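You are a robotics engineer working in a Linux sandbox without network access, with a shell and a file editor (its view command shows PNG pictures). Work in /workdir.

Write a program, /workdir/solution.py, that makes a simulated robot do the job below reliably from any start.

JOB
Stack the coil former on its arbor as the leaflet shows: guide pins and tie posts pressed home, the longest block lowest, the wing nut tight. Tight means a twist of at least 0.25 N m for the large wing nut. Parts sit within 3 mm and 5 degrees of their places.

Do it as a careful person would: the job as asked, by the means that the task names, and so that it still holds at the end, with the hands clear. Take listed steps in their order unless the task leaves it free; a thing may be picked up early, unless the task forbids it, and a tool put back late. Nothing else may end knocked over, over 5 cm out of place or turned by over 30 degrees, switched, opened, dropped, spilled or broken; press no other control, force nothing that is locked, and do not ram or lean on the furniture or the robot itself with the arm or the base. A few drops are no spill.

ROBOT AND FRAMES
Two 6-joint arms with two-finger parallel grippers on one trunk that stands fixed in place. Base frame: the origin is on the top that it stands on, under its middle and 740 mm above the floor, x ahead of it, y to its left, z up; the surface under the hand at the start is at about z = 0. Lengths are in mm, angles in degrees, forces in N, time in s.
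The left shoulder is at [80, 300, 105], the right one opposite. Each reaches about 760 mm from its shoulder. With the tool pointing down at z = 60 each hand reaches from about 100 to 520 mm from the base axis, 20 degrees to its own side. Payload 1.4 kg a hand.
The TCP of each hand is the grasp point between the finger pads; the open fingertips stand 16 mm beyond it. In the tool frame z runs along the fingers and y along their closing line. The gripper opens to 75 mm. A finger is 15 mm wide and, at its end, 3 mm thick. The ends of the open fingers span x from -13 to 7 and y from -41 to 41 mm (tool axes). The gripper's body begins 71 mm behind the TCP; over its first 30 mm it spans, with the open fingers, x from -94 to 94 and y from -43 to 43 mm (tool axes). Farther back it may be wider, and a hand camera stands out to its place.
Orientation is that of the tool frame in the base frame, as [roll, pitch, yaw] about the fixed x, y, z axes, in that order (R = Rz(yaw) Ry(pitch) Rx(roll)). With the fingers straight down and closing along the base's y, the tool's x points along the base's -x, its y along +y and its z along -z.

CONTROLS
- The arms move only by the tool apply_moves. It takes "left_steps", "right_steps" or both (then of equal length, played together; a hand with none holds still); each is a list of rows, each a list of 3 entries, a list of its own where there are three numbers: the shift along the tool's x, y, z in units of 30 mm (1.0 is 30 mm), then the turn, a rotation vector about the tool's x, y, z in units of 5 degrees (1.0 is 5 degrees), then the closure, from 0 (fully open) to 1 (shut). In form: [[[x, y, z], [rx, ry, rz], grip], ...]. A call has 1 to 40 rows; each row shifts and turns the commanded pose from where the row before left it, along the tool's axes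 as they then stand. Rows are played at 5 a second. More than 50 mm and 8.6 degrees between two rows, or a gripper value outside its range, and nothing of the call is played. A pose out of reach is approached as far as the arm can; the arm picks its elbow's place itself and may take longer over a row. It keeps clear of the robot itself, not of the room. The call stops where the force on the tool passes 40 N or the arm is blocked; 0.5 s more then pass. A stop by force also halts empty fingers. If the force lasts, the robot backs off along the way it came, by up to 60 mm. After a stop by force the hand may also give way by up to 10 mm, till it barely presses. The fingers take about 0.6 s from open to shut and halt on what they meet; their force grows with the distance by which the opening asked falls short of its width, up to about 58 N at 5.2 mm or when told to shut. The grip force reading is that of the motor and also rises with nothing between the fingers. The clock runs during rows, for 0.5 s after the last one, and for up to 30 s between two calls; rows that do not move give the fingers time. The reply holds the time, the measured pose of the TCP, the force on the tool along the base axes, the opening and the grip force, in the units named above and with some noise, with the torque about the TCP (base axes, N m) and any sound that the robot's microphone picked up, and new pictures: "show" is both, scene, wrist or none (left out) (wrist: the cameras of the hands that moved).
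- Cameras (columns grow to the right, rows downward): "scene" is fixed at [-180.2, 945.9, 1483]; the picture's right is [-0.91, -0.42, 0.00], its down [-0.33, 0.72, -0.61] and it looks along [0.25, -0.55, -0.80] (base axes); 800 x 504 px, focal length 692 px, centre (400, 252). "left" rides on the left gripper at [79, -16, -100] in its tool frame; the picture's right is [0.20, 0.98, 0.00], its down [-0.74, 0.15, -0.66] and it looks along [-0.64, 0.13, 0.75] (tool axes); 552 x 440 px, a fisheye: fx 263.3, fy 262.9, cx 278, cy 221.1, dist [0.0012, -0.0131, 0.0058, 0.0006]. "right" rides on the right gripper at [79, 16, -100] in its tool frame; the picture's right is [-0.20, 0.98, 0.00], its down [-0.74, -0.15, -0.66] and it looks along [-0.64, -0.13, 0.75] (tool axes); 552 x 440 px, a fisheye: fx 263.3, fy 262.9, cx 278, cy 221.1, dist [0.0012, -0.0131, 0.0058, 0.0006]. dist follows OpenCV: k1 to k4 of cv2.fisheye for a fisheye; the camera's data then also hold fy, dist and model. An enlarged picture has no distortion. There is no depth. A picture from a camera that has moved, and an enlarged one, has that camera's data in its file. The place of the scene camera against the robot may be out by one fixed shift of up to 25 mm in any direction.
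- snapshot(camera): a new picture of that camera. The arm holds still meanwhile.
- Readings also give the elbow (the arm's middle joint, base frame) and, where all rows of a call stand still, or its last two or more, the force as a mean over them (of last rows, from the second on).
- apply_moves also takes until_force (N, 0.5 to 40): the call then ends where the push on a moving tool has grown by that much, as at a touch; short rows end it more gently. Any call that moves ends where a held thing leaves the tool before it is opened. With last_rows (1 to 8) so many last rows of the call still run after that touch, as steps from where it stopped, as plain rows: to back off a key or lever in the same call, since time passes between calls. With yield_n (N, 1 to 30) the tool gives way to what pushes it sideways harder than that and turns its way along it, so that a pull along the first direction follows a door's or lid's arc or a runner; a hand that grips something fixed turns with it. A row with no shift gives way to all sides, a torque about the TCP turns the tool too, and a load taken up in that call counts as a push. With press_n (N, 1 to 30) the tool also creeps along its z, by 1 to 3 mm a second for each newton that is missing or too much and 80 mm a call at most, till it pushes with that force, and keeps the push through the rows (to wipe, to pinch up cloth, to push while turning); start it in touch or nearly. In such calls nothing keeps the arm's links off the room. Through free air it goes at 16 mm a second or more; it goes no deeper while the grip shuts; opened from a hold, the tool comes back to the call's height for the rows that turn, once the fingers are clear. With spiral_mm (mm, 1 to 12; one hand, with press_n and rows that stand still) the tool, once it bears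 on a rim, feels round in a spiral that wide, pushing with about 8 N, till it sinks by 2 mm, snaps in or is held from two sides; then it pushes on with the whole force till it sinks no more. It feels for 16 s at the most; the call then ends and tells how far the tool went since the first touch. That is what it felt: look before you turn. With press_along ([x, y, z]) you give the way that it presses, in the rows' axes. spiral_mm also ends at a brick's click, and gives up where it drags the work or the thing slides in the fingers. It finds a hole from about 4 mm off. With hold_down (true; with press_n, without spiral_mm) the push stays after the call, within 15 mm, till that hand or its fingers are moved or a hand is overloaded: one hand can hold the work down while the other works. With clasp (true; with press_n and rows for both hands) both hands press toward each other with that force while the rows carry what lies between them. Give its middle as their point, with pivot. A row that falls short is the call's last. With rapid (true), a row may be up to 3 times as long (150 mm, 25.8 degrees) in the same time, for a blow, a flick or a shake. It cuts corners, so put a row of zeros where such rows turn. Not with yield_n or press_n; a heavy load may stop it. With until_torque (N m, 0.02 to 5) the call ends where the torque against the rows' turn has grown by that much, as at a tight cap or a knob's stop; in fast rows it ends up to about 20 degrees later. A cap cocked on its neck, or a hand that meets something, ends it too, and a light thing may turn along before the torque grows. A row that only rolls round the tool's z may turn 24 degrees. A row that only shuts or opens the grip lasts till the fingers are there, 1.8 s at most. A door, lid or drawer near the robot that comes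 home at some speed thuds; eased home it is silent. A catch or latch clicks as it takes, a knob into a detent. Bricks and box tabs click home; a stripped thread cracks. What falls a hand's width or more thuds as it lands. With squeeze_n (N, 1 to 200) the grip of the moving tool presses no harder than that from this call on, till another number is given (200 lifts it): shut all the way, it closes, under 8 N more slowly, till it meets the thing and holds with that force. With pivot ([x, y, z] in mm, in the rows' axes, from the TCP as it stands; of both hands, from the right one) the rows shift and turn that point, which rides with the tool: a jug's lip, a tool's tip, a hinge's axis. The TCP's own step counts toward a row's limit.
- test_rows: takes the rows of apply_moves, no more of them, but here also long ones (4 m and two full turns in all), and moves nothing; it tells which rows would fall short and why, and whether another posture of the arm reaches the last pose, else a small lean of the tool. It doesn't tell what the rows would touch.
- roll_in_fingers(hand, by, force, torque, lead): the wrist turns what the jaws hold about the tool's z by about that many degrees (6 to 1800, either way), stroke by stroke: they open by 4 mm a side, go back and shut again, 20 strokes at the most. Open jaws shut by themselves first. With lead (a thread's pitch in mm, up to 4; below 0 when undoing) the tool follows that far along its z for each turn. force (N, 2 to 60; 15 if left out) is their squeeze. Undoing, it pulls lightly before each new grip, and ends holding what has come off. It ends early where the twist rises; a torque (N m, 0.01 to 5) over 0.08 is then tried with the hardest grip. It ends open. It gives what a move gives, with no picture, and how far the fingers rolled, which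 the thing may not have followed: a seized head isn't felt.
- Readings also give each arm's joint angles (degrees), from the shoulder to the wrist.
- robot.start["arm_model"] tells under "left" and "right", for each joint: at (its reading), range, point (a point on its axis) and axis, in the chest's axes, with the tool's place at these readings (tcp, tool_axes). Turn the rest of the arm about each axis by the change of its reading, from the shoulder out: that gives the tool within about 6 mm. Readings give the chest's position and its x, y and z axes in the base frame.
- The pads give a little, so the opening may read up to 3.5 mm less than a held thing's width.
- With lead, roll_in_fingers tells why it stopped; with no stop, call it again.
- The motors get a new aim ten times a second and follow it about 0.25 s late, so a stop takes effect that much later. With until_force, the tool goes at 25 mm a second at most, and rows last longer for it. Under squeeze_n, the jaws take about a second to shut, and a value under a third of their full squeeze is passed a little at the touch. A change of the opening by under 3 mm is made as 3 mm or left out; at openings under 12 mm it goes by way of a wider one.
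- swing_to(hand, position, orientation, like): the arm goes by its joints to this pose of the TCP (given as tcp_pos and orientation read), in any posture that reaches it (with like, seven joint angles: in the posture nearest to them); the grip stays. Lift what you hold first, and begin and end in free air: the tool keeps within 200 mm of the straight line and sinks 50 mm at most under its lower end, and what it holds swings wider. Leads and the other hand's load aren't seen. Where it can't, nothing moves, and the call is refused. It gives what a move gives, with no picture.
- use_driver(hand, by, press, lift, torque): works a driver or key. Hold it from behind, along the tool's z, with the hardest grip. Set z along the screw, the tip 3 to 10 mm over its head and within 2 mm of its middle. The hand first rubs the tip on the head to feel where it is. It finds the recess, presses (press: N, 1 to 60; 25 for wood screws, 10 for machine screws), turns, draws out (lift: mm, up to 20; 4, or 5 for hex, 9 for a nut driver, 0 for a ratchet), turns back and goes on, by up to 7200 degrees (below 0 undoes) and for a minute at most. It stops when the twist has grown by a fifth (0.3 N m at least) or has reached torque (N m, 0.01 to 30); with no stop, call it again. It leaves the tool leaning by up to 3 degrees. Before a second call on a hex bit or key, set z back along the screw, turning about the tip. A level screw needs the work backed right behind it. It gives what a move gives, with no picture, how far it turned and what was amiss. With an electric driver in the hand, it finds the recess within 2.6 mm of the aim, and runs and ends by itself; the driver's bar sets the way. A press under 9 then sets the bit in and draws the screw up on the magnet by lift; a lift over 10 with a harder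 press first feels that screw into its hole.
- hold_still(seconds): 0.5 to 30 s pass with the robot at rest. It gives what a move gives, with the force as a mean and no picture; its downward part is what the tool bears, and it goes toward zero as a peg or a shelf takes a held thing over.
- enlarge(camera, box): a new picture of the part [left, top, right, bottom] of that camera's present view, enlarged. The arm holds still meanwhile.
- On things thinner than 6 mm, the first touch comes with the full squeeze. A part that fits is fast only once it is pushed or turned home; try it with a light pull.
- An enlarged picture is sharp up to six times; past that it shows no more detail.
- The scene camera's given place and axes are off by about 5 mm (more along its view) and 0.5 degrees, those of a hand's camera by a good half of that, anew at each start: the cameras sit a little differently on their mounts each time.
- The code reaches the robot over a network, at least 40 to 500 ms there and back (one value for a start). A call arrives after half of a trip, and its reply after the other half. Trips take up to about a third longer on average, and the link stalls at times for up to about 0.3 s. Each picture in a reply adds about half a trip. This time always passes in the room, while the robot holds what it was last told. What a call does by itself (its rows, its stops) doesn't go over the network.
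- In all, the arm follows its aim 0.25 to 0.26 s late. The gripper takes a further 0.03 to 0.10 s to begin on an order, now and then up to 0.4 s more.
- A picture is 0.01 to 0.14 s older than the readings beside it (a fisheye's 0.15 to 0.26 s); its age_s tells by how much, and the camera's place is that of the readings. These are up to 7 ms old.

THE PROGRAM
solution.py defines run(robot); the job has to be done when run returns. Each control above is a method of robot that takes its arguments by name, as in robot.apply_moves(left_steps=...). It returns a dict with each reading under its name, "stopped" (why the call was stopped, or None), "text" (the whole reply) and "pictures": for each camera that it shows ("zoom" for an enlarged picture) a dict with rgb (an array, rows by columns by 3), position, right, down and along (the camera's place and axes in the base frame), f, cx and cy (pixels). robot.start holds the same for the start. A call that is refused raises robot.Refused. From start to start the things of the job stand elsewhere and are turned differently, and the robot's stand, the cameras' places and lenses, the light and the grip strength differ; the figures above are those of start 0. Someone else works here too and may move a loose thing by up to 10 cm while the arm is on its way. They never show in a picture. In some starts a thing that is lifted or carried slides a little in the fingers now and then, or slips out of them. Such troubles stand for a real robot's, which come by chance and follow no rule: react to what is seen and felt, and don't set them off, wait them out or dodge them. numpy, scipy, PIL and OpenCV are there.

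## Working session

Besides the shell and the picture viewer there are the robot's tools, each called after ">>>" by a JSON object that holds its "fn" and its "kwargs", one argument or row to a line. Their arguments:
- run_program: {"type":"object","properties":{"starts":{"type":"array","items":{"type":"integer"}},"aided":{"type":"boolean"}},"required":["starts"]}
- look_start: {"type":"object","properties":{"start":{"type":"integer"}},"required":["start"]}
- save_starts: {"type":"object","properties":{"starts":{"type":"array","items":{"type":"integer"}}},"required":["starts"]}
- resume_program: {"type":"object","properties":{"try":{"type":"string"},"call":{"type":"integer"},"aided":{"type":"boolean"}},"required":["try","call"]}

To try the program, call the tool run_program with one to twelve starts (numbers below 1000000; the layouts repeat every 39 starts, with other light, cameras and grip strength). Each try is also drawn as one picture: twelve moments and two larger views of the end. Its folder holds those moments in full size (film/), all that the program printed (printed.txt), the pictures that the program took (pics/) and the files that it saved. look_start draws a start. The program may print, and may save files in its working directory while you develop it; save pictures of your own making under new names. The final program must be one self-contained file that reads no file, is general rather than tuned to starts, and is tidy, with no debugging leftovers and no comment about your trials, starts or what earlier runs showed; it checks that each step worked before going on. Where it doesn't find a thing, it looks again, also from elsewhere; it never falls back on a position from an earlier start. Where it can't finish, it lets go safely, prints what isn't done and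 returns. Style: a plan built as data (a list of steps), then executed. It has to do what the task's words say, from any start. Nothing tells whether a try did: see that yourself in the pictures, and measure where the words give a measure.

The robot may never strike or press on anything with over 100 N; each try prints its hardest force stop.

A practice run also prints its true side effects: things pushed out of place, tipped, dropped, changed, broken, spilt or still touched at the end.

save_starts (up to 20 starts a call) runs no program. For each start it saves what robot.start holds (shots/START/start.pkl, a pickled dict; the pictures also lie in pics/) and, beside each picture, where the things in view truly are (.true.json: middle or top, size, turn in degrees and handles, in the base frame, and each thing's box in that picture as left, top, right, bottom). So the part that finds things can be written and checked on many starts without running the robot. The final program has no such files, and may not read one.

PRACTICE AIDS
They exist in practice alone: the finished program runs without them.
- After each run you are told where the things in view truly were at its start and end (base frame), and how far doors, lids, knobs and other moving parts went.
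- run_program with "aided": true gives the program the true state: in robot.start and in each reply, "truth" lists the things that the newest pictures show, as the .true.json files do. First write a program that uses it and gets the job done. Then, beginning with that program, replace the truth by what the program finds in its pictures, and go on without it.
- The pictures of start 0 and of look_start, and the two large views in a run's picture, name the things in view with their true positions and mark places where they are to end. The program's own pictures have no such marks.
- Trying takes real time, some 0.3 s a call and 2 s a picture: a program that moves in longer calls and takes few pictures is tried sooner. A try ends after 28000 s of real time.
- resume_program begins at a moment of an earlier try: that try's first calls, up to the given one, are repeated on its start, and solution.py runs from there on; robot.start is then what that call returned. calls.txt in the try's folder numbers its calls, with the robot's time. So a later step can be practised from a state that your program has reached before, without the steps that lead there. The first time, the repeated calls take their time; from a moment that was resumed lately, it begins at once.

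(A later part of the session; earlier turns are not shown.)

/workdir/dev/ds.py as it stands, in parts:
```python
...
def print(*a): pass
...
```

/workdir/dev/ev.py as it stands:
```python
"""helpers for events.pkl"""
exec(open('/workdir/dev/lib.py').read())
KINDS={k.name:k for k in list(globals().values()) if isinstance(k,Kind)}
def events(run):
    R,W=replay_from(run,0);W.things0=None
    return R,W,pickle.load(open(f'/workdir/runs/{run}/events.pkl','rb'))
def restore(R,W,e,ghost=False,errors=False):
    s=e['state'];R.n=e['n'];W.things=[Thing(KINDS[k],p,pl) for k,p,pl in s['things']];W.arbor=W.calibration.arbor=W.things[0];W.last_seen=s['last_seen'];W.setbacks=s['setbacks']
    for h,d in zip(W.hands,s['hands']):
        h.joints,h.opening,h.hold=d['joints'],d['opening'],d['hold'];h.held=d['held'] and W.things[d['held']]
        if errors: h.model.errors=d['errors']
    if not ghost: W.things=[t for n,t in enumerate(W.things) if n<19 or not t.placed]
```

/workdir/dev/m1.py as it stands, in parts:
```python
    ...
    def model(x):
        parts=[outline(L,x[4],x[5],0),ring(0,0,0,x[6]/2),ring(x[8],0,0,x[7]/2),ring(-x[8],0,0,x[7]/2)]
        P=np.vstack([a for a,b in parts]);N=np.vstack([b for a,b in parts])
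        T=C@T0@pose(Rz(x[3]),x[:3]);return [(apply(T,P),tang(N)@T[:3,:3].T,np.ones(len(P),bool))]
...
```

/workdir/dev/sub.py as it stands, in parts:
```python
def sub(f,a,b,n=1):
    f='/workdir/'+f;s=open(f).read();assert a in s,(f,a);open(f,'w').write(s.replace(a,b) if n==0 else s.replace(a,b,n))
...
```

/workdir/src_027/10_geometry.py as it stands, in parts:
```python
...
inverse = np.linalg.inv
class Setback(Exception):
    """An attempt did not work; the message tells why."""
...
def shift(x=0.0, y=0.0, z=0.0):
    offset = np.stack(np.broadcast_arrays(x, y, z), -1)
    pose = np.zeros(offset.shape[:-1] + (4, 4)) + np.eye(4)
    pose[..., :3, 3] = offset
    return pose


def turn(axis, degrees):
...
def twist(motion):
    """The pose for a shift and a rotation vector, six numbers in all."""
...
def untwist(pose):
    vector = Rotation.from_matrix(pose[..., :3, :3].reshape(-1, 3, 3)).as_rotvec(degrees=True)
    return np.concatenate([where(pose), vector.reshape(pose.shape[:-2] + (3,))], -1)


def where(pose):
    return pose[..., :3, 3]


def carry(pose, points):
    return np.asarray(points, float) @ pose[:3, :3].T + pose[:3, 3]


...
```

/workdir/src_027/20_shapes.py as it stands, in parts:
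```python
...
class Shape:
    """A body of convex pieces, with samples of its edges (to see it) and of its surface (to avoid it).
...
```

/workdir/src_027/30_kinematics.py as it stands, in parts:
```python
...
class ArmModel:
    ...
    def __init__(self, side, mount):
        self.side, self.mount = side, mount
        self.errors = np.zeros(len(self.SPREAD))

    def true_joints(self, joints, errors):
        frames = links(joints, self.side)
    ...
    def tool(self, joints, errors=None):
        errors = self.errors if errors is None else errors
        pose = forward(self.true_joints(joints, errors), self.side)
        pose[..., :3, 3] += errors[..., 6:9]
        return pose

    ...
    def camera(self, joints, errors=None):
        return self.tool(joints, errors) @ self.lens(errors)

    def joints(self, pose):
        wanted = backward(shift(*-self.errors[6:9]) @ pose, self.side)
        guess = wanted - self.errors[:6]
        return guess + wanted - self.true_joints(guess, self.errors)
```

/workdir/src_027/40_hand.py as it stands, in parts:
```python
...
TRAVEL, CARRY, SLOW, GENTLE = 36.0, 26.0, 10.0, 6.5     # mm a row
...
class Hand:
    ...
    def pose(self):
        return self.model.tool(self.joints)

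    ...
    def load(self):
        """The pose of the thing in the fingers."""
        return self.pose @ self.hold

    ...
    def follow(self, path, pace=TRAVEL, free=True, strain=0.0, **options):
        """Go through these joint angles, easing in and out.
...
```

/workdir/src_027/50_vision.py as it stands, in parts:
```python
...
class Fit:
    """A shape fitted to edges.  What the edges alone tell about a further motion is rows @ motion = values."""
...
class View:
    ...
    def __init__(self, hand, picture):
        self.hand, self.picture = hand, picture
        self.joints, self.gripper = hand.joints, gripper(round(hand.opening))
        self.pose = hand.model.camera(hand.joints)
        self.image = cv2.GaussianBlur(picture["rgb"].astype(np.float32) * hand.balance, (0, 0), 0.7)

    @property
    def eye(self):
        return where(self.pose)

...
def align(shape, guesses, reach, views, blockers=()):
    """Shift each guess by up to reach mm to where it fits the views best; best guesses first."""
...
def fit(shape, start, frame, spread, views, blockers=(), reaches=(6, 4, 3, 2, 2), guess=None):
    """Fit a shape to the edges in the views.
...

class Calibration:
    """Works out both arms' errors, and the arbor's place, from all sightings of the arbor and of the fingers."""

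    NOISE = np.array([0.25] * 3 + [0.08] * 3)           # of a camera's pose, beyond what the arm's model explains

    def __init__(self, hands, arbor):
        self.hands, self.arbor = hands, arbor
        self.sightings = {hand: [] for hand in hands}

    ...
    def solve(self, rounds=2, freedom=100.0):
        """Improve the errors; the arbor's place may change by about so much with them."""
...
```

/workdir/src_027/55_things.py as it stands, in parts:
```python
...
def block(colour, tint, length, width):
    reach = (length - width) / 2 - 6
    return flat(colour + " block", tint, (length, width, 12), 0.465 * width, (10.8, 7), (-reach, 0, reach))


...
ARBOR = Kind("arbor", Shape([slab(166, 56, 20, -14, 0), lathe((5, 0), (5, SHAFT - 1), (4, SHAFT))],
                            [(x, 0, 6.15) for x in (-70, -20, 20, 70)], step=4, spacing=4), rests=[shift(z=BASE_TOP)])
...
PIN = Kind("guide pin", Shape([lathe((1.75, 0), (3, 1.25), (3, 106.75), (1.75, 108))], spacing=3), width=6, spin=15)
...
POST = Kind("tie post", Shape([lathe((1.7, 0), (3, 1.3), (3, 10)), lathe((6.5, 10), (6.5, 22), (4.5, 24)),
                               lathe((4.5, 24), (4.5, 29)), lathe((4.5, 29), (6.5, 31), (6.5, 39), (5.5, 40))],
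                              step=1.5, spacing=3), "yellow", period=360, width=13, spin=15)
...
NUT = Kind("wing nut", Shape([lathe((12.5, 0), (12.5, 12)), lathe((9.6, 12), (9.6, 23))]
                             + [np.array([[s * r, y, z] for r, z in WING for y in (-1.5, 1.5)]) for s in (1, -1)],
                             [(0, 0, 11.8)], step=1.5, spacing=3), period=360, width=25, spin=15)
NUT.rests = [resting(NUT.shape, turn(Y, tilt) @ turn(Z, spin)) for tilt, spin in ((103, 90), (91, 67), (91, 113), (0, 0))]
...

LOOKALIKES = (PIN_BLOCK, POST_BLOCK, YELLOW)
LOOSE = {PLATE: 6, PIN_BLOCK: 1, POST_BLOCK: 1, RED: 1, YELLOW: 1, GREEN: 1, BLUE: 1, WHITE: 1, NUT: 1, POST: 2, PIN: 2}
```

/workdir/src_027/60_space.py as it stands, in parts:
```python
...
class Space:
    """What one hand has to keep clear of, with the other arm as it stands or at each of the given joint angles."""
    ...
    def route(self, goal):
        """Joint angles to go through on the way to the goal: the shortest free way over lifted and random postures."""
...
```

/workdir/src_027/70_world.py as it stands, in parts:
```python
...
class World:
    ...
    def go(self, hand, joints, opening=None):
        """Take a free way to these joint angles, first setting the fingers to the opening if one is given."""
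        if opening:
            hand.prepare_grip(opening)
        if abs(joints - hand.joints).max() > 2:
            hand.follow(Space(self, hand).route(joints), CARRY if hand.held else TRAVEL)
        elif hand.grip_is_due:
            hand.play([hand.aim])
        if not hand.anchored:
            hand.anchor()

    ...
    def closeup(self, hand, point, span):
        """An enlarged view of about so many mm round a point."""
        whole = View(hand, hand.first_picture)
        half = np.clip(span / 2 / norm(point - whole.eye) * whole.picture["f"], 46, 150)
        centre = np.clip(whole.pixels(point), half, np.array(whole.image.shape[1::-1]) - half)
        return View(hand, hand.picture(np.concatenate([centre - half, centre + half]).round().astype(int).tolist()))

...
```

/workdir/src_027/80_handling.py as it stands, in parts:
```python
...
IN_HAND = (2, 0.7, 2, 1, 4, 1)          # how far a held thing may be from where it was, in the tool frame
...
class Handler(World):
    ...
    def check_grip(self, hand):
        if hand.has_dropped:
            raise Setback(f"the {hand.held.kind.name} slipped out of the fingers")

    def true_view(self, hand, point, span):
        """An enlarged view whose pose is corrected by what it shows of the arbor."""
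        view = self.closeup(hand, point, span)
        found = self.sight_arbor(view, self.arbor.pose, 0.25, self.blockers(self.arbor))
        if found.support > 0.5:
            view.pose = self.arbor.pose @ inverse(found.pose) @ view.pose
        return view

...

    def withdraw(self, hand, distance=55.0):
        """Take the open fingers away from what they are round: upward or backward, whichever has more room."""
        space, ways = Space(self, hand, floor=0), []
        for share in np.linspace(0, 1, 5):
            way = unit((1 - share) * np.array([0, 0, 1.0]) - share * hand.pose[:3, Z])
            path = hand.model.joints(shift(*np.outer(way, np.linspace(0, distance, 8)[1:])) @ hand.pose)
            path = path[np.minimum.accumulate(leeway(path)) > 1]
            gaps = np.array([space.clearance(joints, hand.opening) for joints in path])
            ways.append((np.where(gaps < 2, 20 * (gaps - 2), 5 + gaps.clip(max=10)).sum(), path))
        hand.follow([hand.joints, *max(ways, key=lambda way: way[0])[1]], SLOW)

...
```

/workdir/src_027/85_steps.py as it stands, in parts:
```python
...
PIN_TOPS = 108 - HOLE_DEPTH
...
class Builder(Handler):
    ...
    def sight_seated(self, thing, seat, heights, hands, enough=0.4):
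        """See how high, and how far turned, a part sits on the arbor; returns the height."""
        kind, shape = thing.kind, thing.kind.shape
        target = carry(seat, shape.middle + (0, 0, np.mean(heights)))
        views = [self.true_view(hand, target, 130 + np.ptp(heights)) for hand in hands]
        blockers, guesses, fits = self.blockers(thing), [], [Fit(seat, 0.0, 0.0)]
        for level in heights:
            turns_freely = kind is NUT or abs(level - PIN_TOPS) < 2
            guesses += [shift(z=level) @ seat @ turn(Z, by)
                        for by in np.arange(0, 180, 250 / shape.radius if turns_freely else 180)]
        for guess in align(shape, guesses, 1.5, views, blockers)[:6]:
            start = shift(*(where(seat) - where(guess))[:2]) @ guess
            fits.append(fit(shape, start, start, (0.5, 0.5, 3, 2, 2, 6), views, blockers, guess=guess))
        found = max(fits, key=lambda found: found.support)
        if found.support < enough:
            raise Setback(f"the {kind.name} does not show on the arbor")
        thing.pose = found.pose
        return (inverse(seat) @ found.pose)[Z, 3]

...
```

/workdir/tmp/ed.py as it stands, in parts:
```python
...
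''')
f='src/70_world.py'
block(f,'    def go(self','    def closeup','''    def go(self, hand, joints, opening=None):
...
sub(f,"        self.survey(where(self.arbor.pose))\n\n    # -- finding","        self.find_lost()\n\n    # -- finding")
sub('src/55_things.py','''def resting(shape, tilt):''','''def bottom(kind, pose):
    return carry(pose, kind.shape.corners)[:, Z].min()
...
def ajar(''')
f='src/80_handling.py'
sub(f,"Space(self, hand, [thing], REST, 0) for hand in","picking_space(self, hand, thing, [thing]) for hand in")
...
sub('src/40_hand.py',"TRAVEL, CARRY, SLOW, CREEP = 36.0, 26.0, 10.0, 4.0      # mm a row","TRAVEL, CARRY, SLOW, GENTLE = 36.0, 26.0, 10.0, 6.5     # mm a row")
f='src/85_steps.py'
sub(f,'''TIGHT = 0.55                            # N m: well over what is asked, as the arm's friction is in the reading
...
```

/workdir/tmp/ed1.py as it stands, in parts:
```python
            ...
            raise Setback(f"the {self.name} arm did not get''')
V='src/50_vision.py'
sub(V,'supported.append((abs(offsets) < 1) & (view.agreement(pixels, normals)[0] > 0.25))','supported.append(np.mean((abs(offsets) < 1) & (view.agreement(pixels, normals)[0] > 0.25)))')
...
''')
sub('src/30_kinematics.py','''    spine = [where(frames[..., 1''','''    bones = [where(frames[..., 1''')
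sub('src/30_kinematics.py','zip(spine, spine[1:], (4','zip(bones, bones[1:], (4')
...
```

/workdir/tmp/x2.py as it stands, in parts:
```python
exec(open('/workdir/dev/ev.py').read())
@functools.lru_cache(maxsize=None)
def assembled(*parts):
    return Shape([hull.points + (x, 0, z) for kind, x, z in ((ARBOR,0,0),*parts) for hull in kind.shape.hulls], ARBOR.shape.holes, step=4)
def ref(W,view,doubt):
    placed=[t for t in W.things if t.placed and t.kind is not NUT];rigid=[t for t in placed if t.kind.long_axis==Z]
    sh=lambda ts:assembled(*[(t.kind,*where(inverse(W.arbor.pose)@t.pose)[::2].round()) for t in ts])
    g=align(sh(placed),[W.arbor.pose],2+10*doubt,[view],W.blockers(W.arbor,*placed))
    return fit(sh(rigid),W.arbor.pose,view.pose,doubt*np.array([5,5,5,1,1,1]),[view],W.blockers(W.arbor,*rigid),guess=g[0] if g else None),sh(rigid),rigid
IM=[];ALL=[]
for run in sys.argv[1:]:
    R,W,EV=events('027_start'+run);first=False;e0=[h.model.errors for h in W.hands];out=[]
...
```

```bash
cd /workdir; export OMP_NUM_THREADS=1; cat > tmp/e.py <<'E'
exec(open('dev/sub.py').read())
f='src/30_kinematics.py'
sub(f,'''        self.errors = np.zeros(len(self.SPREAD))
''','''        self.errors = np.zeros(len(self.SPREAD))
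        self.rest = np.zeros(3)                         # a shift that they don't explain, seen in the present posture
''')
sub(f,"+= errors[..., 6:9]","+= errors[..., 6:9] + self.rest")
sub(f,"shift(*-self.errors[6:9])","shift(*-self.errors[6:9] - self.rest)")
sub(f,'self.rest','self.offset',0)
sub(f,'self.offset = np.zeros(3)                         #','self.offset = np.zeros(3)                       #')
sub('src/70_world.py','''        if abs(joints - hand.joints).max() > 2:
            hand.follow(Space(self, hand).route(joints), CARRY if hand.held else TRAVEL)
''','''        if abs(joints - hand.joints).max() > 2:
            hand.follow(Space(self, hand).route(joints), CARRY if hand.held else TRAVEL)
            hand.model.offset = np.zeros(3)
''')
f='src/50_vision.py'
sub(f,'''        self.pose = hand.model.camera(hand.joints)
''','''        self.pose = hand.model.camera(hand.joints)
        self.doubt = np.zeros((6, 6))                   # the covariance of that pose, where it matters
''')
sub(f,'class Calibration:','''def join(shape, start, frame, spread, views, guesses, reach, blockers):
    """Fit a shape in each view on its own, and weigh together the fits that agree best; a view may be left out."""
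    prior, choices = np.diag(1 / np.square(spread)), []
    for view in views:
        loose = np.sqrt(np.square(spread) + view.doubt.diagonal())
        choices.append([(0.3, np.zeros((6, 6)), np.zeros(6))])
        for guess in align(shape, guesses, reach, [view], blockers)[:5]:
            found = fit(shape, start, frame, loose, [view], blockers, guess=guess)
            if found.support > 0.3:
                weight = found.rows.T @ found.rows
                choices[-1].append((0.3 + (found.support - 0.3) * min(1, 2.5 * found.seen),
                                    np.linalg.solve(np.eye(6) + weight @ view.doubt, weight),
                                    untwist(inverse(frame) @ found.pose @ inverse(start) @ frame)))
    joined = []
    for choice in itertools.product(*choices):
        supports, weights, motions = map(np.array, zip(*choice))
        motion = np.linalg.solve(prior + weights.sum(0), np.einsum("nij,nj->i", weights, motions))
        strain = np.einsum("ni,nij,nj", motions - motion, weights, motions - motion) + motion @ prior @ motion
        joined.append(Fit(frame @ twist(motion) @ inverse(frame) @ start, supports.mean() - strain / 400, 1.0))
    return max(joined, key=lambda found: found.support)


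class Calibration:''')
f='src/55_things.py'
sub(f,"[(0, 0, 11.8)]","[(0, z, 11.8) for z in (0, 23)]")
sub(f,'LOOKALIKES =','''

@functools.lru_cache(maxsize=None)
def assembled(*parts):
    """The shape of the arbor with parts on it, each given as (kind, x, height)."""
    return Shape([hull.points + (x, 0, z) for kind, x, z in ((ARBOR, 0, 0), *parts) for hull in kind.shape.hulls],
                 ARBOR.shape.holes, step=4)


LOOKALIKES ='''[1:])
f='src/80_handling.py'
block(f,'    def true_view(','    def withdraw(','''    def true_view(self, hand, point, span, frame):
        """An enlarged view whose pose is corrected by the arbor: roughly with all that is on it, then with what is firm."""
        view, arbor = self.closeup(hand, point, span), self.arbor.pose
        placed = [thing for thing in self.things if thing.placed and thing.kind is not NUT]
        slack = 3.0
        view.doubt = np.diag(np.repeat((slack, 0.4), 3) ** 2)
        for parts, tilt in ((placed, 0.01), ([part for part in placed if part.kind in (PIN, POST)], 0.4)):
            shape = assembled(*((part.kind, *where(inverse(arbor) @ part.pose)[::2].round()) for part in parts))
            blockers, spread = self.blockers(self.arbor, *parts), np.repeat((slack, tilt), 3)
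            for guess in align(shape, [arbor], 2.7 * slack, [view], blockers):
                found = fit(shape, arbor, frame, spread, [view], blockers, guess=guess)
                if found.support > 0.4:
                    correction, slack = arbor @ inverse(found.pose), 0.8
                    view.pose = correction @ view.pose
                    view.doubt = inverse(found.rows.T @ found.rows + np.diag(1 / spread ** 2)) + 0.3 ** 2 * np.eye(6)
                    hand.model.offset = hand.model.offset + where(correction @ frame - frame)
        return view

    def sight_load(self, hand, watched=False):
        """See how the thing sits in the fingers; with the other hand watching, against the arbor."""
        self.check_grip(hand)
        kind = hand.held.kind
        middle = carry(hand.load, kind.shape.middle)
        views = ([self.true_view(each, middle, 150, hand.pose) for each in self.hands] if watched
                 else [self.closeup(hand, middle, 150)])
        fits = []
        for slack, enough in ((1, 0.6), (3, 0.4)):
            tilts = np.arange(-4 * slack, 4 * slack + 1) * 70 / kind.shape.radius
            rolls = np.arange(1 - slack, slack) * 10 if kind is NUT else (0,)
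            depths = (0,) if watched or kind is NUT else np.arange(1 - slack, slack, 2) * 3
            guesses = [shift(*views[0].pose[:3, Z] * depth) @ hand.pose @ turn(Y, tilt) @ hand.hold @ turn(Z, roll)
                       for tilt in tilts[abs(tilts) < 12 * slack] for roll in rolls for depth in depths]
            spread = np.multiply(IN_HAND, [slack, 1, slack, len(rolls), slack, len(rolls)])
            fits.append(join(kind.shape, hand.load, hand.pose, spread, views, guesses, 3 * slack, self.blockers(hand.held)))
            found = max(fits, key=lambda found: found.support)
            if found.support > enough:
                hand.hold = inverse(hand.pose) @ found.pose
                return
        raise Setback(f"the {kind.name} does not show well in the fingers")

''')
f='src/85_steps.py'
block(f,'        views = [self.true_view(hand, target, 130','        if found.support < enough','''        views = [self.true_view(hand, target, 130 + np.ptp(heights), shift(*target)) for hand in hands]
        guesses = []
        for level in heights:
            turns_freely = kind is NUT or abs(level - PIN_TOPS) < 2
            guesses += [shift(z=level) @ seat @ turn(Z, by)
                        for by in (np.arange(-90, 90, 250 / shape.radius) if turns_freely else (0,))]
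        found = join(shape, shift(z=np.mean(heights)) @ seat, shift(*target), (0.7, 0.7, 5 + np.ptp(heights), 2, 2, 200),
                     views, guesses, 2, self.blockers(thing))
''')
E
python3 tmp/e.py; cat > tmp/x3.py <<'E'
exec(open('/workdir/dev/ev.py').read())
_j=join;SUP=[]
def join(*a): F=_j(*a);SUP.append(F.support);return F
ALL=[]
for run in sys.argv[1:]:
    R,W,EV=events('027_start'+run);hold=None;pend=[];cnt={};t0=time.process_time();ns=0
    for e in EV:
        if e['what']=='watch':
            hold=None
            for h in W.hands: h.model.offset=np.zeros(3)
        if e['what']=='sight_load' and not e['watched']: pend=[]
        if e['what']=='sight_load' and e['watched']:
            cnt[e['step']]=cnt.get(e['step'],0)+1
            if cnt[e['step']]>5 and run!='233': pend=[];hold=None;continue
            restore(R,W,e);hand=W.hands[e['hand']];SUP.clear();ns+=1
            if hold is not None: hand.hold=hold
            try: W.sight_load(hand,True)
            except Setback: pass
            hold=hand.hold;old=e['after']['hands'][e['hand']]['hold'] if 'after' in e else e['state']['hands'][e['hand']]['hold']
            seat=e['seat'];pend.append((e['n'],max(SUP),hold,old,hand.model.offset))
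            ALL.append((int(run),e['step'],e['n'],max(SUP),-1,*untwist(inverse(seat)@hand.load),*untwist(inverse(seat)@shift(*-hand.model.offset)@hand.pose@old)))
        if e['what']=='pass' or e['what']=='leave' and e['step'] in(0,1,13,14):
            q=e['joints'] if e['what']=='pass' else e['state']['hands'][e['hand']]['joints']
            T=shift(*-hand.model.offset)@hand.model.tool(q)
            for n,sup,new,old,off in pend: ALL.append((int(run),e['step'],n,sup,e.get('rim',0),*untwist(inverse(seat)@shift(*off)@T@new),*untwist(inverse(seat)@T@old)))
    print(run,ns,(time.process_time()-t0)/ns)
np.save(f'/workdir/tmp/y{sys.argv[1]}.npy',np.array(ALL))
E
cat > tmp/x4.py <<'E'
import numpy as np
np.set_printoptions(precision=2,suppress=True,linewidth=200)
A=np.vstack([np.load('/workdir/tmp/y208.npy'),np.load('/workdir/tmp/y225.npy')])
for st in((0,1),(2,3,4),(13,14),(15,)):
    B=A[np.isin(A[:,1],st)];print(st,'support',np.percentile(B[B[:,4]<0,3],[0,5,25,50,90]))
    for rim in(120,98,0):
        C=B[B[:,4]==rim]
        for nm,m in(('233',C[:,0]==233),('rest',C[:,0]!=233)):
            D=C[m]
            if len(D): print('  ',rim,nm,len(D),'new',np.sqrt((D[:,[5,6,8,9,10]]**2).mean(0)),'old',np.sqrt((D[:,[11,12,14,15,16]]**2).mean(0)))
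E
(timeout 570 python3 tmp/x3.py 208 210 213 218 219 222 224 > tmp/a.txt 2>&1 & timeout 570 python3 tmp/x3.py 225 226 227 230 233 > tmp/b.txt 2>&1; wait); cat tmp/a.txt tmp/b.txt; python3 tmp/x4.py
```

```text
208 16 0.7705231380625
210 20 0.74146565385
213 22 1.2514374990000001
218 11 0.6408048896363638
219 16 0.6793603834999997
222 13 0.6803724463076916
224 18 0.7109891480555556
225 18 0.7410466126111112
226 23 0.7355176811304349
227 17 0.6992472981176472
230 22 0.6710434144545455
233 42 0.7698658287142857
(0, 1) support [0.54 0.68 0.79 0.85 0.9 ]
   0 233 6 new [1.19 0.65 0.4  0.42 0.26] old [0.91 0.47 0.29 0.11 0.34]
   0 rest 69 new [1.53 1.2  0.36 0.82 1.09] old [1.52 1.12 0.3  0.8  0.58]
(2, 3, 4) support [0.54 0.67 0.75 0.78 0.93]
   120 233 7 new [0.64 1.1  0.52 0.53 2.1 ] old [0.73 1.44 0.2  0.17 0.87]
   120 rest 33 new [0.55 0.59 0.57 0.29 0.96] old [0.71 0.6  0.24 0.22 0.34]
   98 233 9 new [0.81 0.96 0.48 0.39 1.83] old [0.67 1.24 0.32 0.43 0.99]
   98 rest 34 new [0.46 0.89 0.47 0.33 0.88] old [0.61 0.69 0.2  0.23 0.33]
(13, 14) support [0.64 0.66 0.74 0.78 0.83]
   0 233 6 new [0.88 1.05 0.35 1.15 0.8 ] old [0.72 0.94 0.5  0.8  0.17]
   0 rest 42 new [1.13 1.17 0.86 0.95 1.44] old [1.07 1.3  0.53 0.81 0.43]
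(15,) support [0.39 0.43 0.66 0.7  0.76]
   120 233 1 new [1.65 0.45 1.19 0.01 4.81] old [1.97 0.51 0.01 0.14 0.28]
   120 rest 7 new [0.47 0.6  1.77 0.61 0.71] old [0.8  0.55 0.41 0.39 0.29]
```

```bash
cd /workdir && wc -l src/* && cat src/10_geometry.py src/20_shapes.py src/30_kinematics.py
```

```text
    98 src/10_geometry.py
   117 src/20_shapes.py
   127 src/30_kinematics.py
   188 src/40_hand.py
   255 src/50_vision.py
   126 src/55_things.py
   146 src/60_space.py
   106 src/65_search.py
   255 src/70_world.py
   134 src/75_grasps.py
   250 src/80_handling.py
   257 src/85_steps.py
    58 src/90_plan.py
  2117 total
"""Stack the coil former on its arbor as the leaflet shows.

The hand cameras find every part by colour and fit its known shape to the edges in the picture.  Sightings of
the arbor correct the arms' readings as the work goes on.  Grips and paths are searched in a model of the table,
and each step of PLAN is checked by sight before the next begins.

Lengths are in mm, angles in degrees, forces in N.  A pose is a 4 x 4 matrix; most helpers take stacks of them.
"""
import contextlib
import functools
import itertools
import math
import re
from dataclasses import dataclass, field, replace

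import cv2
import numpy as np
from scipy.sparse.csgraph import dijkstra
from scipy.spatial import ConvexHull
from scipy.spatial.distance import cdist
from scipy.spatial.transform import Rotation

# ---------------------------------------------------------------------------------------------------- geometry

RAD = math.pi / 180
X, Y, Z = 0, 1, 2
inverse = np.linalg.inv


class Setback(Exception):
    """An attempt did not work; the message tells why."""


def norm(vectors):
    return np.linalg.norm(vectors, axis=-1)


def unit(vectors):
    return vectors / (norm(vectors)[..., None] + 1e-12)


def grid(*values):
    """All combinations of the values, as one flat array for each of them."""
    return [axis.ravel() for axis in np.meshgrid(*values, indexing="ij")]


def shift(x=0.0, y=0.0, z=0.0):
    offset = np.stack(np.broadcast_arrays(x, y, z), -1)
    pose = np.zeros(offset.shape[:-1] + (4, 4)) + np.eye(4)
    pose[..., :3, 3] = offset
    return pose


def turn(axis, degrees):
    angle = np.asarray(degrees, float) * RAD
    pose = np.zeros(angle.shape + (4, 4)) + np.eye(4)
    i, j = (axis + 1) % 3, (axis + 2) % 3
    pose[..., i, i] = pose[..., j, j] = np.cos(angle)
    pose[..., j, i], pose[..., i, j] = np.sin(angle), -np.sin(angle)
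    return pose


def twist(motion):
    """The pose for a shift and a rotation vector, six numbers in all."""
    motion = np.asarray(motion, float)
    pose = shift(*np.moveaxis(motion[..., :3], -1, 0))
    rotation = Rotation.from_rotvec(motion[..., 3:].reshape(-1, 3), degrees=True)
    pose[..., :3, :3] = rotation.as_matrix().reshape(pose.shape[:-2] + (3, 3))
    return pose


def untwist(pose):
    vector = Rotation.from_matrix(pose[..., :3, :3].reshape(-1, 3, 3)).as_rotvec(degrees=True)
    return np.concatenate([where(pose), vector.reshape(pose.shape[:-2] + (3,))], -1)


def where(pose):
    return pose[..., :3, 3]


def carry(pose, points):
    return np.asarray(points, float) @ pose[:3, :3].T + pose[:3, 3]


def yaw_of(pose, axis=X):
    return np.degrees(np.arctan2(pose[..., 1, axis], pose[..., 0, axis]))


def between(start, end, fractions):
    """Poses on the straight way from one pose to another."""
    return start @ twist(np.outer(fractions, untwist(inverse(start) @ end)))


def tool_pose(heading, lean, roll=0.0):
    """Fingers down, camera looking along the heading; a lean swings the fingers ahead and lowers the camera."""
    return turn(Z, heading) @ turn(Y, 180 - np.asarray(lean, float)) @ turn(X, roll)


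# ------------------------------------------------------------------------------------------------------ shapes

def box(xs, ys, zs):
    return np.column_stack(grid(xs, ys, zs)).astype(float)


def slab(length, width, radius, low, high):
    """The corners of a plate with rounded ends."""
    angles = np.linspace(0, 90, 9) * RAD
    quarter = np.column_stack([length / 2 - radius * (1 - np.cos(angles)), width / 2 - radius * (1 - np.sin(angles))])
    return np.array([[sx * x, sy * y, z] for x, y in quarter for sx in (1, -1) for sy in (1, -1) for z in (low, high)])


def lathe(*profile):
    """The corners of a turned piece, from (radius, height) pairs."""
    angles = np.arange(0, 360, 15) * RAD
    return np.array([[r * math.cos(a), r * math.sin(a), z] for r, z in profile for a in angles])


class Shape:
    """A body of convex pieces, with samples of its edges (to see it) and of its surface (to avoid it).

    An edge sample holds a point, the edge's direction and the normals of the two faces that meet there.
    Holes are given as (x, z, diameter) of their rims, which lie in the top or the bottom of the first piece.
    """

    def __init__(self, pieces, holes=(), step=3.0, spacing=5.0):
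        self.hulls = [ConvexHull(corners) for corners in pieces]
        planes = [np.unique(hull.equations.round(4), axis=0) for hull in self.hulls]
        self.planes = np.vstack(planes)
        self.firsts = np.cumsum([0] + [len(p) for p in planes[:-1]])
        self.corners = np.vstack([hull.points[hull.vertices] for hull in self.hulls])
        self.middle = (self.corners.min(0) + self.corners.max(0)) / 2
        self.radius = norm(self.corners - self.middle).max()
        self.holes, self.step, self.spacing = holes, step, spacing

    def edges(self):
        samples = []
        for hull in self.hulls:
            normals = hull.equations[:, :3]
            for i, k in np.ndindex(hull.neighbors.shape):
                j = hull.neighbors[i, k]
                if i < j and normals[i] @ normals[j] < 0.9999:
                    a, b = hull.points[np.delete(hull.simplices[i], k)]
                    count = math.ceil(norm(b - a) / self.step)
                    samples += [[a + (b - a) * (n + 0.5) / count, unit(b - a), normals[i], normals[j]]
                                for n in range(count)]
        points, _, first, second = np.swapaxes(samples, 0, 1)
        seam = (self.distance(points + first) < 0.42) | (self.distance(points + second) < 0.42)
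        samples = list(np.array(samples)[~seam])
        for x, z, diameter in self.holes:
            face = [0, 0, 1 if z >= self.hulls[0].max_bound[Z] else -1]
            for rim in turn(Z, np.arange(0, 360, 22.5)):
                samples.append([rim[:3, X] * diameter / 2 + [x, 0, z], rim[:3, Y], face, face])
        return np.array(samples, float)

    def cloud(self):
        points = [self.corners, self.edges[:, 0]]
        random = np.random.default_rng(0)
        for hull in self.hulls:
            for a, b, c in hull.points[hull.simplices]:
                count = int(4 * norm(np.cross(b - a, c - a)) / self.spacing ** 2)
                points.append(random.dirichlet((1, 1, 1), count) @ [a, b, c])
        points = np.vstack(points)
        return points[np.unique(np.floor(points / self.spacing), axis=0, return_index=True)[1]]

    def distance(self, points):
        """How far each point lies outside the body, at least."""
        heights = self.planes[:, :3] @ points.T + self.planes[:, 3:]
        return np.maximum.reduceat(heights, self.firsts).min(0)

    def hides(self, eye, points, grow=0.0):
        """Which points lie behind the body, grown by so much, as seen from the eye."""
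        at_eye = (self.planes[:, :3] @ eye + self.planes[:, 3] - grow)[:, None]
        at_point = self.planes[:, :3] @ points.T + self.planes[:, 3:] - grow
        crossing = at_eye / (at_eye - at_point + 1e-9)
        enter = np.where(at_eye > 0, np.where(at_point > 0, 2, crossing), 0)
        leave = np.where((at_eye <= 0) & (at_point > 0), crossing, 1)
        return (np.maximum.reduceat(enter, self.firsts) < np.minimum.reduceat(leave, self.firsts)).any(0)

    def outline(self, eye):
        """The edge samples that face the eye: silhouettes, creases and rims of holes."""
        points, _, first, second = self.edges.swapaxes(0, 1)
        sight = unit(eye - points)
        facing = np.stack([(first * sight).sum(1), (second * sight).sum(1)])
        bend = (first * second).sum(1)
        silhouette = (facing[0] > 0) != (facing[1] > 0)
        crease = (facing.min(0) > 0) & (bend < 0.85)
        rim = (facing[0] > 0.3) & (bend > 0.99999)
        edges = self.edges[silhouette | crease | rim]
        return edges[~self.hides(eye, edges[:, 0], -0.3)]


OPEN = 75.0
FINGER = [[(7, 16, 2.7), (-4, 16, 2.7), (-16.2, 2.2, 4), (-26.4, -13, 6), (8.6, -13, 6.7)],
          [(-26.4, -13, 6), (8.6, -13, 6.7), (-49, -45, 15), (9.2, -45, 19.3)],
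          [(-49, -45, 15), (9.2, -45, 19.3), (9.5, -58, 25), (9.5, -71, 25), (-93, -71, 18), (-93, -56, 18)]]


def fingers(opening, count):
    """The outermost pieces of both fingers; FINGER gives each as (x, z, thickness) along its rim."""
    return [np.array([[x, side * (opening / 2 + out), z] for x, z, thick in rim for out in (0, thick)])
            for rim in FINGER[:count] for side in (1, -1)]


@functools.lru_cache(maxsize=None)
def gripper(opening, side=0):
    """The gripper in the tool frame; for the left (1) or right (-1) hand with its camera."""
    pieces = fingers(opening, 3) + [box((-95, 11), (-44, 44), (-94, -71)), box((-73, -11), (-31, 31), (-170, -94))]
    if side:
        pieces += [box((72, 104), (-16 * side - 15, -16 * side + 15), (-119, -86)),
                   np.vstack([box((-11, -10), (-12, 12), (-134, -112)), box((80, 81), (-24, 24), (-124, -106))])]
    return Shape(pieces, step=8, spacing=10)


# -------------------------------------------------------------------------------------------------- kinematics

SHOULDER, UPPER_ARM, FOREARM, ELBOW_STEP, WRIST, HAND, TCP_STEP = 20.0, 264.0, 245.0, 60.0, 74.0, 165.7, 44.0
LOWEST = np.array([-148, -88, 22, -88, 12, -118.0])
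HIGHEST = np.array([173, 118, 170, 88, 168, 118.0])
STIFFNESS = np.array([80, 80, 80, 10, 10, 10.0])                # N m per radian
FRICTION = np.array([0.5, 0.31, 0.83, 0.79, 0.8, 0.65])         # by so much a moving joint trails its aim
BACKLASH = np.array([0.17, 0.04, 0.03, 0.04, 0.10, 0.07])       # by so much more than its reading tells


def arm_base(side):
    return np.array([60.0, 300.0 * side, 105.0])


def links(joints, side):
    """The frames after each of the six joints, and the tool's."""
    q = np.moveaxis(np.asarray(joints, float), -1, 0)
    steps = [shift(*arm_base(side)) @ turn(Z, -side * q[0]),
             shift(SHOULDER) @ turn(Y, q[1]),
             shift(z=UPPER_ARM) @ turn(Y, q[2]),
             shift(-ELBOW_STEP, 0, FOREARM) @ turn(Y, q[3]),
             shift(z=WRIST) @ turn(X, side * (90 - q[4])),
             shift(z=HAND) @ turn(Z, -side * q[5]),
             shift(TCP_STEP)]
    return np.stack(list(itertools.accumulate(steps, np.matmul)), -3)


def forward(joints, side):
    return links(joints, side)[..., -1, :, :]


def joint_axes(frames, side):
    axes = [(Z, -side), (Y, 1), (Y, 1), (Y, 1), (X, -side), (Z, -side)]
    return np.stack([sign * frames[..., n, :3, axis] for n, (axis, sign) in enumerate(axes)], -2)


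def trailing(joints, side):
    """How far each aim lies past its joint after a move up, and after a move down; the shoulder's load adds to it."""
    shoulder, elbow, wrist = where(links(joints, side)[[1, 2, 4]])
    reach = norm((elbow + wrist - 2 * shoulder)[:2]) / 1000
    return np.outer([1, -1], FRICTION + [0, 2 * reach, 0, 0, 0, 0]) + [0, 0.04 - 0.6 * reach, -0.12, 0, 0, 0]


def deflection(joints, side, force, point):
    """How far the aims must lie past the joints for this force at a point."""
    frames = links(joints, side)
    moments = np.cross(point - where(frames[:6]), force) / 1000
    return (moments * joint_axes(frames, side)).sum(1) / STIFFNESS / RAD


def backward(pose, side):
    """The joint angles for tool poses; not a number where they lie too far."""
    along = pose[..., :3, Z]
    x, y, z = np.moveaxis(where(pose) - HAND * along - TCP_STEP * pose[..., :3, X] - arm_base(side), -1, 0)
    swing = np.arctan2(y, x)
    ahead = along[..., X] * np.cos(swing) + along[..., Y] * np.sin(swing)
    aside = np.arcsin(np.clip(along[..., Y] * np.cos(swing) - along[..., X] * np.sin(swing), -1, 1))
    pitch = np.arctan2(ahead, along[..., Z]) % (2 * math.pi)
    out, up = np.hypot(x, y) - SHOULDER - WRIST * np.sin(pitch), z - WRIST * np.cos(pitch)
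    lower = math.hypot(FOREARM, ELBOW_STEP)
    cosine = (out ** 2 + up ** 2 - UPPER_ARM ** 2 - lower ** 2) / (2 * UPPER_ARM * lower)
    bend = np.arccos(np.where(abs(cosine) <= 1, cosine, np.nan))
    shoulder = np.arctan2(out, up) - np.arctan2(lower * np.sin(bend), UPPER_ARM + lower * cosine)
    elbow = bend + math.atan2(ELBOW_STEP, FOREARM)
    wrist = (pitch - shoulder - elbow + math.pi) % (2 * math.pi) - math.pi
    rest = inverse(turn(Z, swing / RAD) @ turn(Y, pitch / RAD) @ turn(X, -aside / RAD)) @ pose
    return np.stack([-side * swing, shoulder, elbow, wrist, math.pi / 2 + side * aside,
                     -side * yaw_of(rest) * RAD], -1) / RAD


def leeway(joints):
    """How many degrees the joint that is nearest to its limit has left."""
    return np.nan_to_num(np.minimum(joints - LOWEST, HIGHEST - joints).min(-1), nan=-99)


def arm_balls(joints, side):
    """Centres of balls of ARM_RADIUS that cover the arm from the shoulder to the wrist; eight for the upper arm."""
    frames = links(joints, side)
    shoulder, elbow, wrist, hand = (where(frames[..., n, :, :]) for n in (1, 2, 3, 4))
    bones = [shoulder, shoulder, elbow, where(frames[..., 2, :, :] @ shift(-ELBOW_STEP, 0, 50)), wrist, hand]
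    return np.stack([a + (b - a) * (n + 1) / count for a, b, count in zip(bones, bones[1:], (1, 7, 2, 5, 2))
                     for n in range(count)], -2)


ARM_RADIUS = 48.0


class ArmModel:
    """Where the tool and its camera truly are at given readings.

    The errors are the joints' zero points, the shift of the arm's base, the camera's place on its mount and the
    joints' sag under the hand's weight.
    """

    SPREAD = np.array([2.5] * 6 + [9.0] * 3 + [2.0, 2.0, 3.5] + [0.3] * 3 + [0.12] * 4)

    def __init__(self, side, mount):
        self.side, self.mount = side, mount
        self.errors = np.zeros(len(self.SPREAD))
        self.offset = np.zeros(3)                       # a shift that they don't explain, seen in the present posture

    def true_joints(self, joints, errors):
        frames = links(joints, self.side)
        levers = where(frames[..., 5:6, :, :] @ shift(z=-100)) - where(frames[..., :6, :, :])
        loads = (np.cross(levers, [0, 0, -0.01]) * joint_axes(frames, self.side)).sum(-1)
        sag = np.insert(errors[..., 15:] * [0.3, 0.3, 2, 2], [0, 4], 0, axis=-1)
        return joints + errors[..., :6] + sag * loads

    def tool(self, joints, errors=None):
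        errors = self.errors if errors is None else errors
        pose = forward(self.true_joints(joints, errors), self.side)
        pose[..., :3, 3] += errors[..., 6:9] + self.offset
        return pose

    def lens(self, errors=None):
        """The camera in the tool frame."""
        return self.mount @ twist((self.errors if errors is None else errors)[..., 9:15])

    def camera(self, joints, errors=None):
        return self.tool(joints, errors) @ self.lens(errors)

    def joints(self, pose):
        wanted = backward(shift(*-self.errors[6:9] - self.offset) @ pose, self.side)
        guess = wanted - self.errors[:6]
        return guess + wanted - self.true_joints(guess, self.errors)
```

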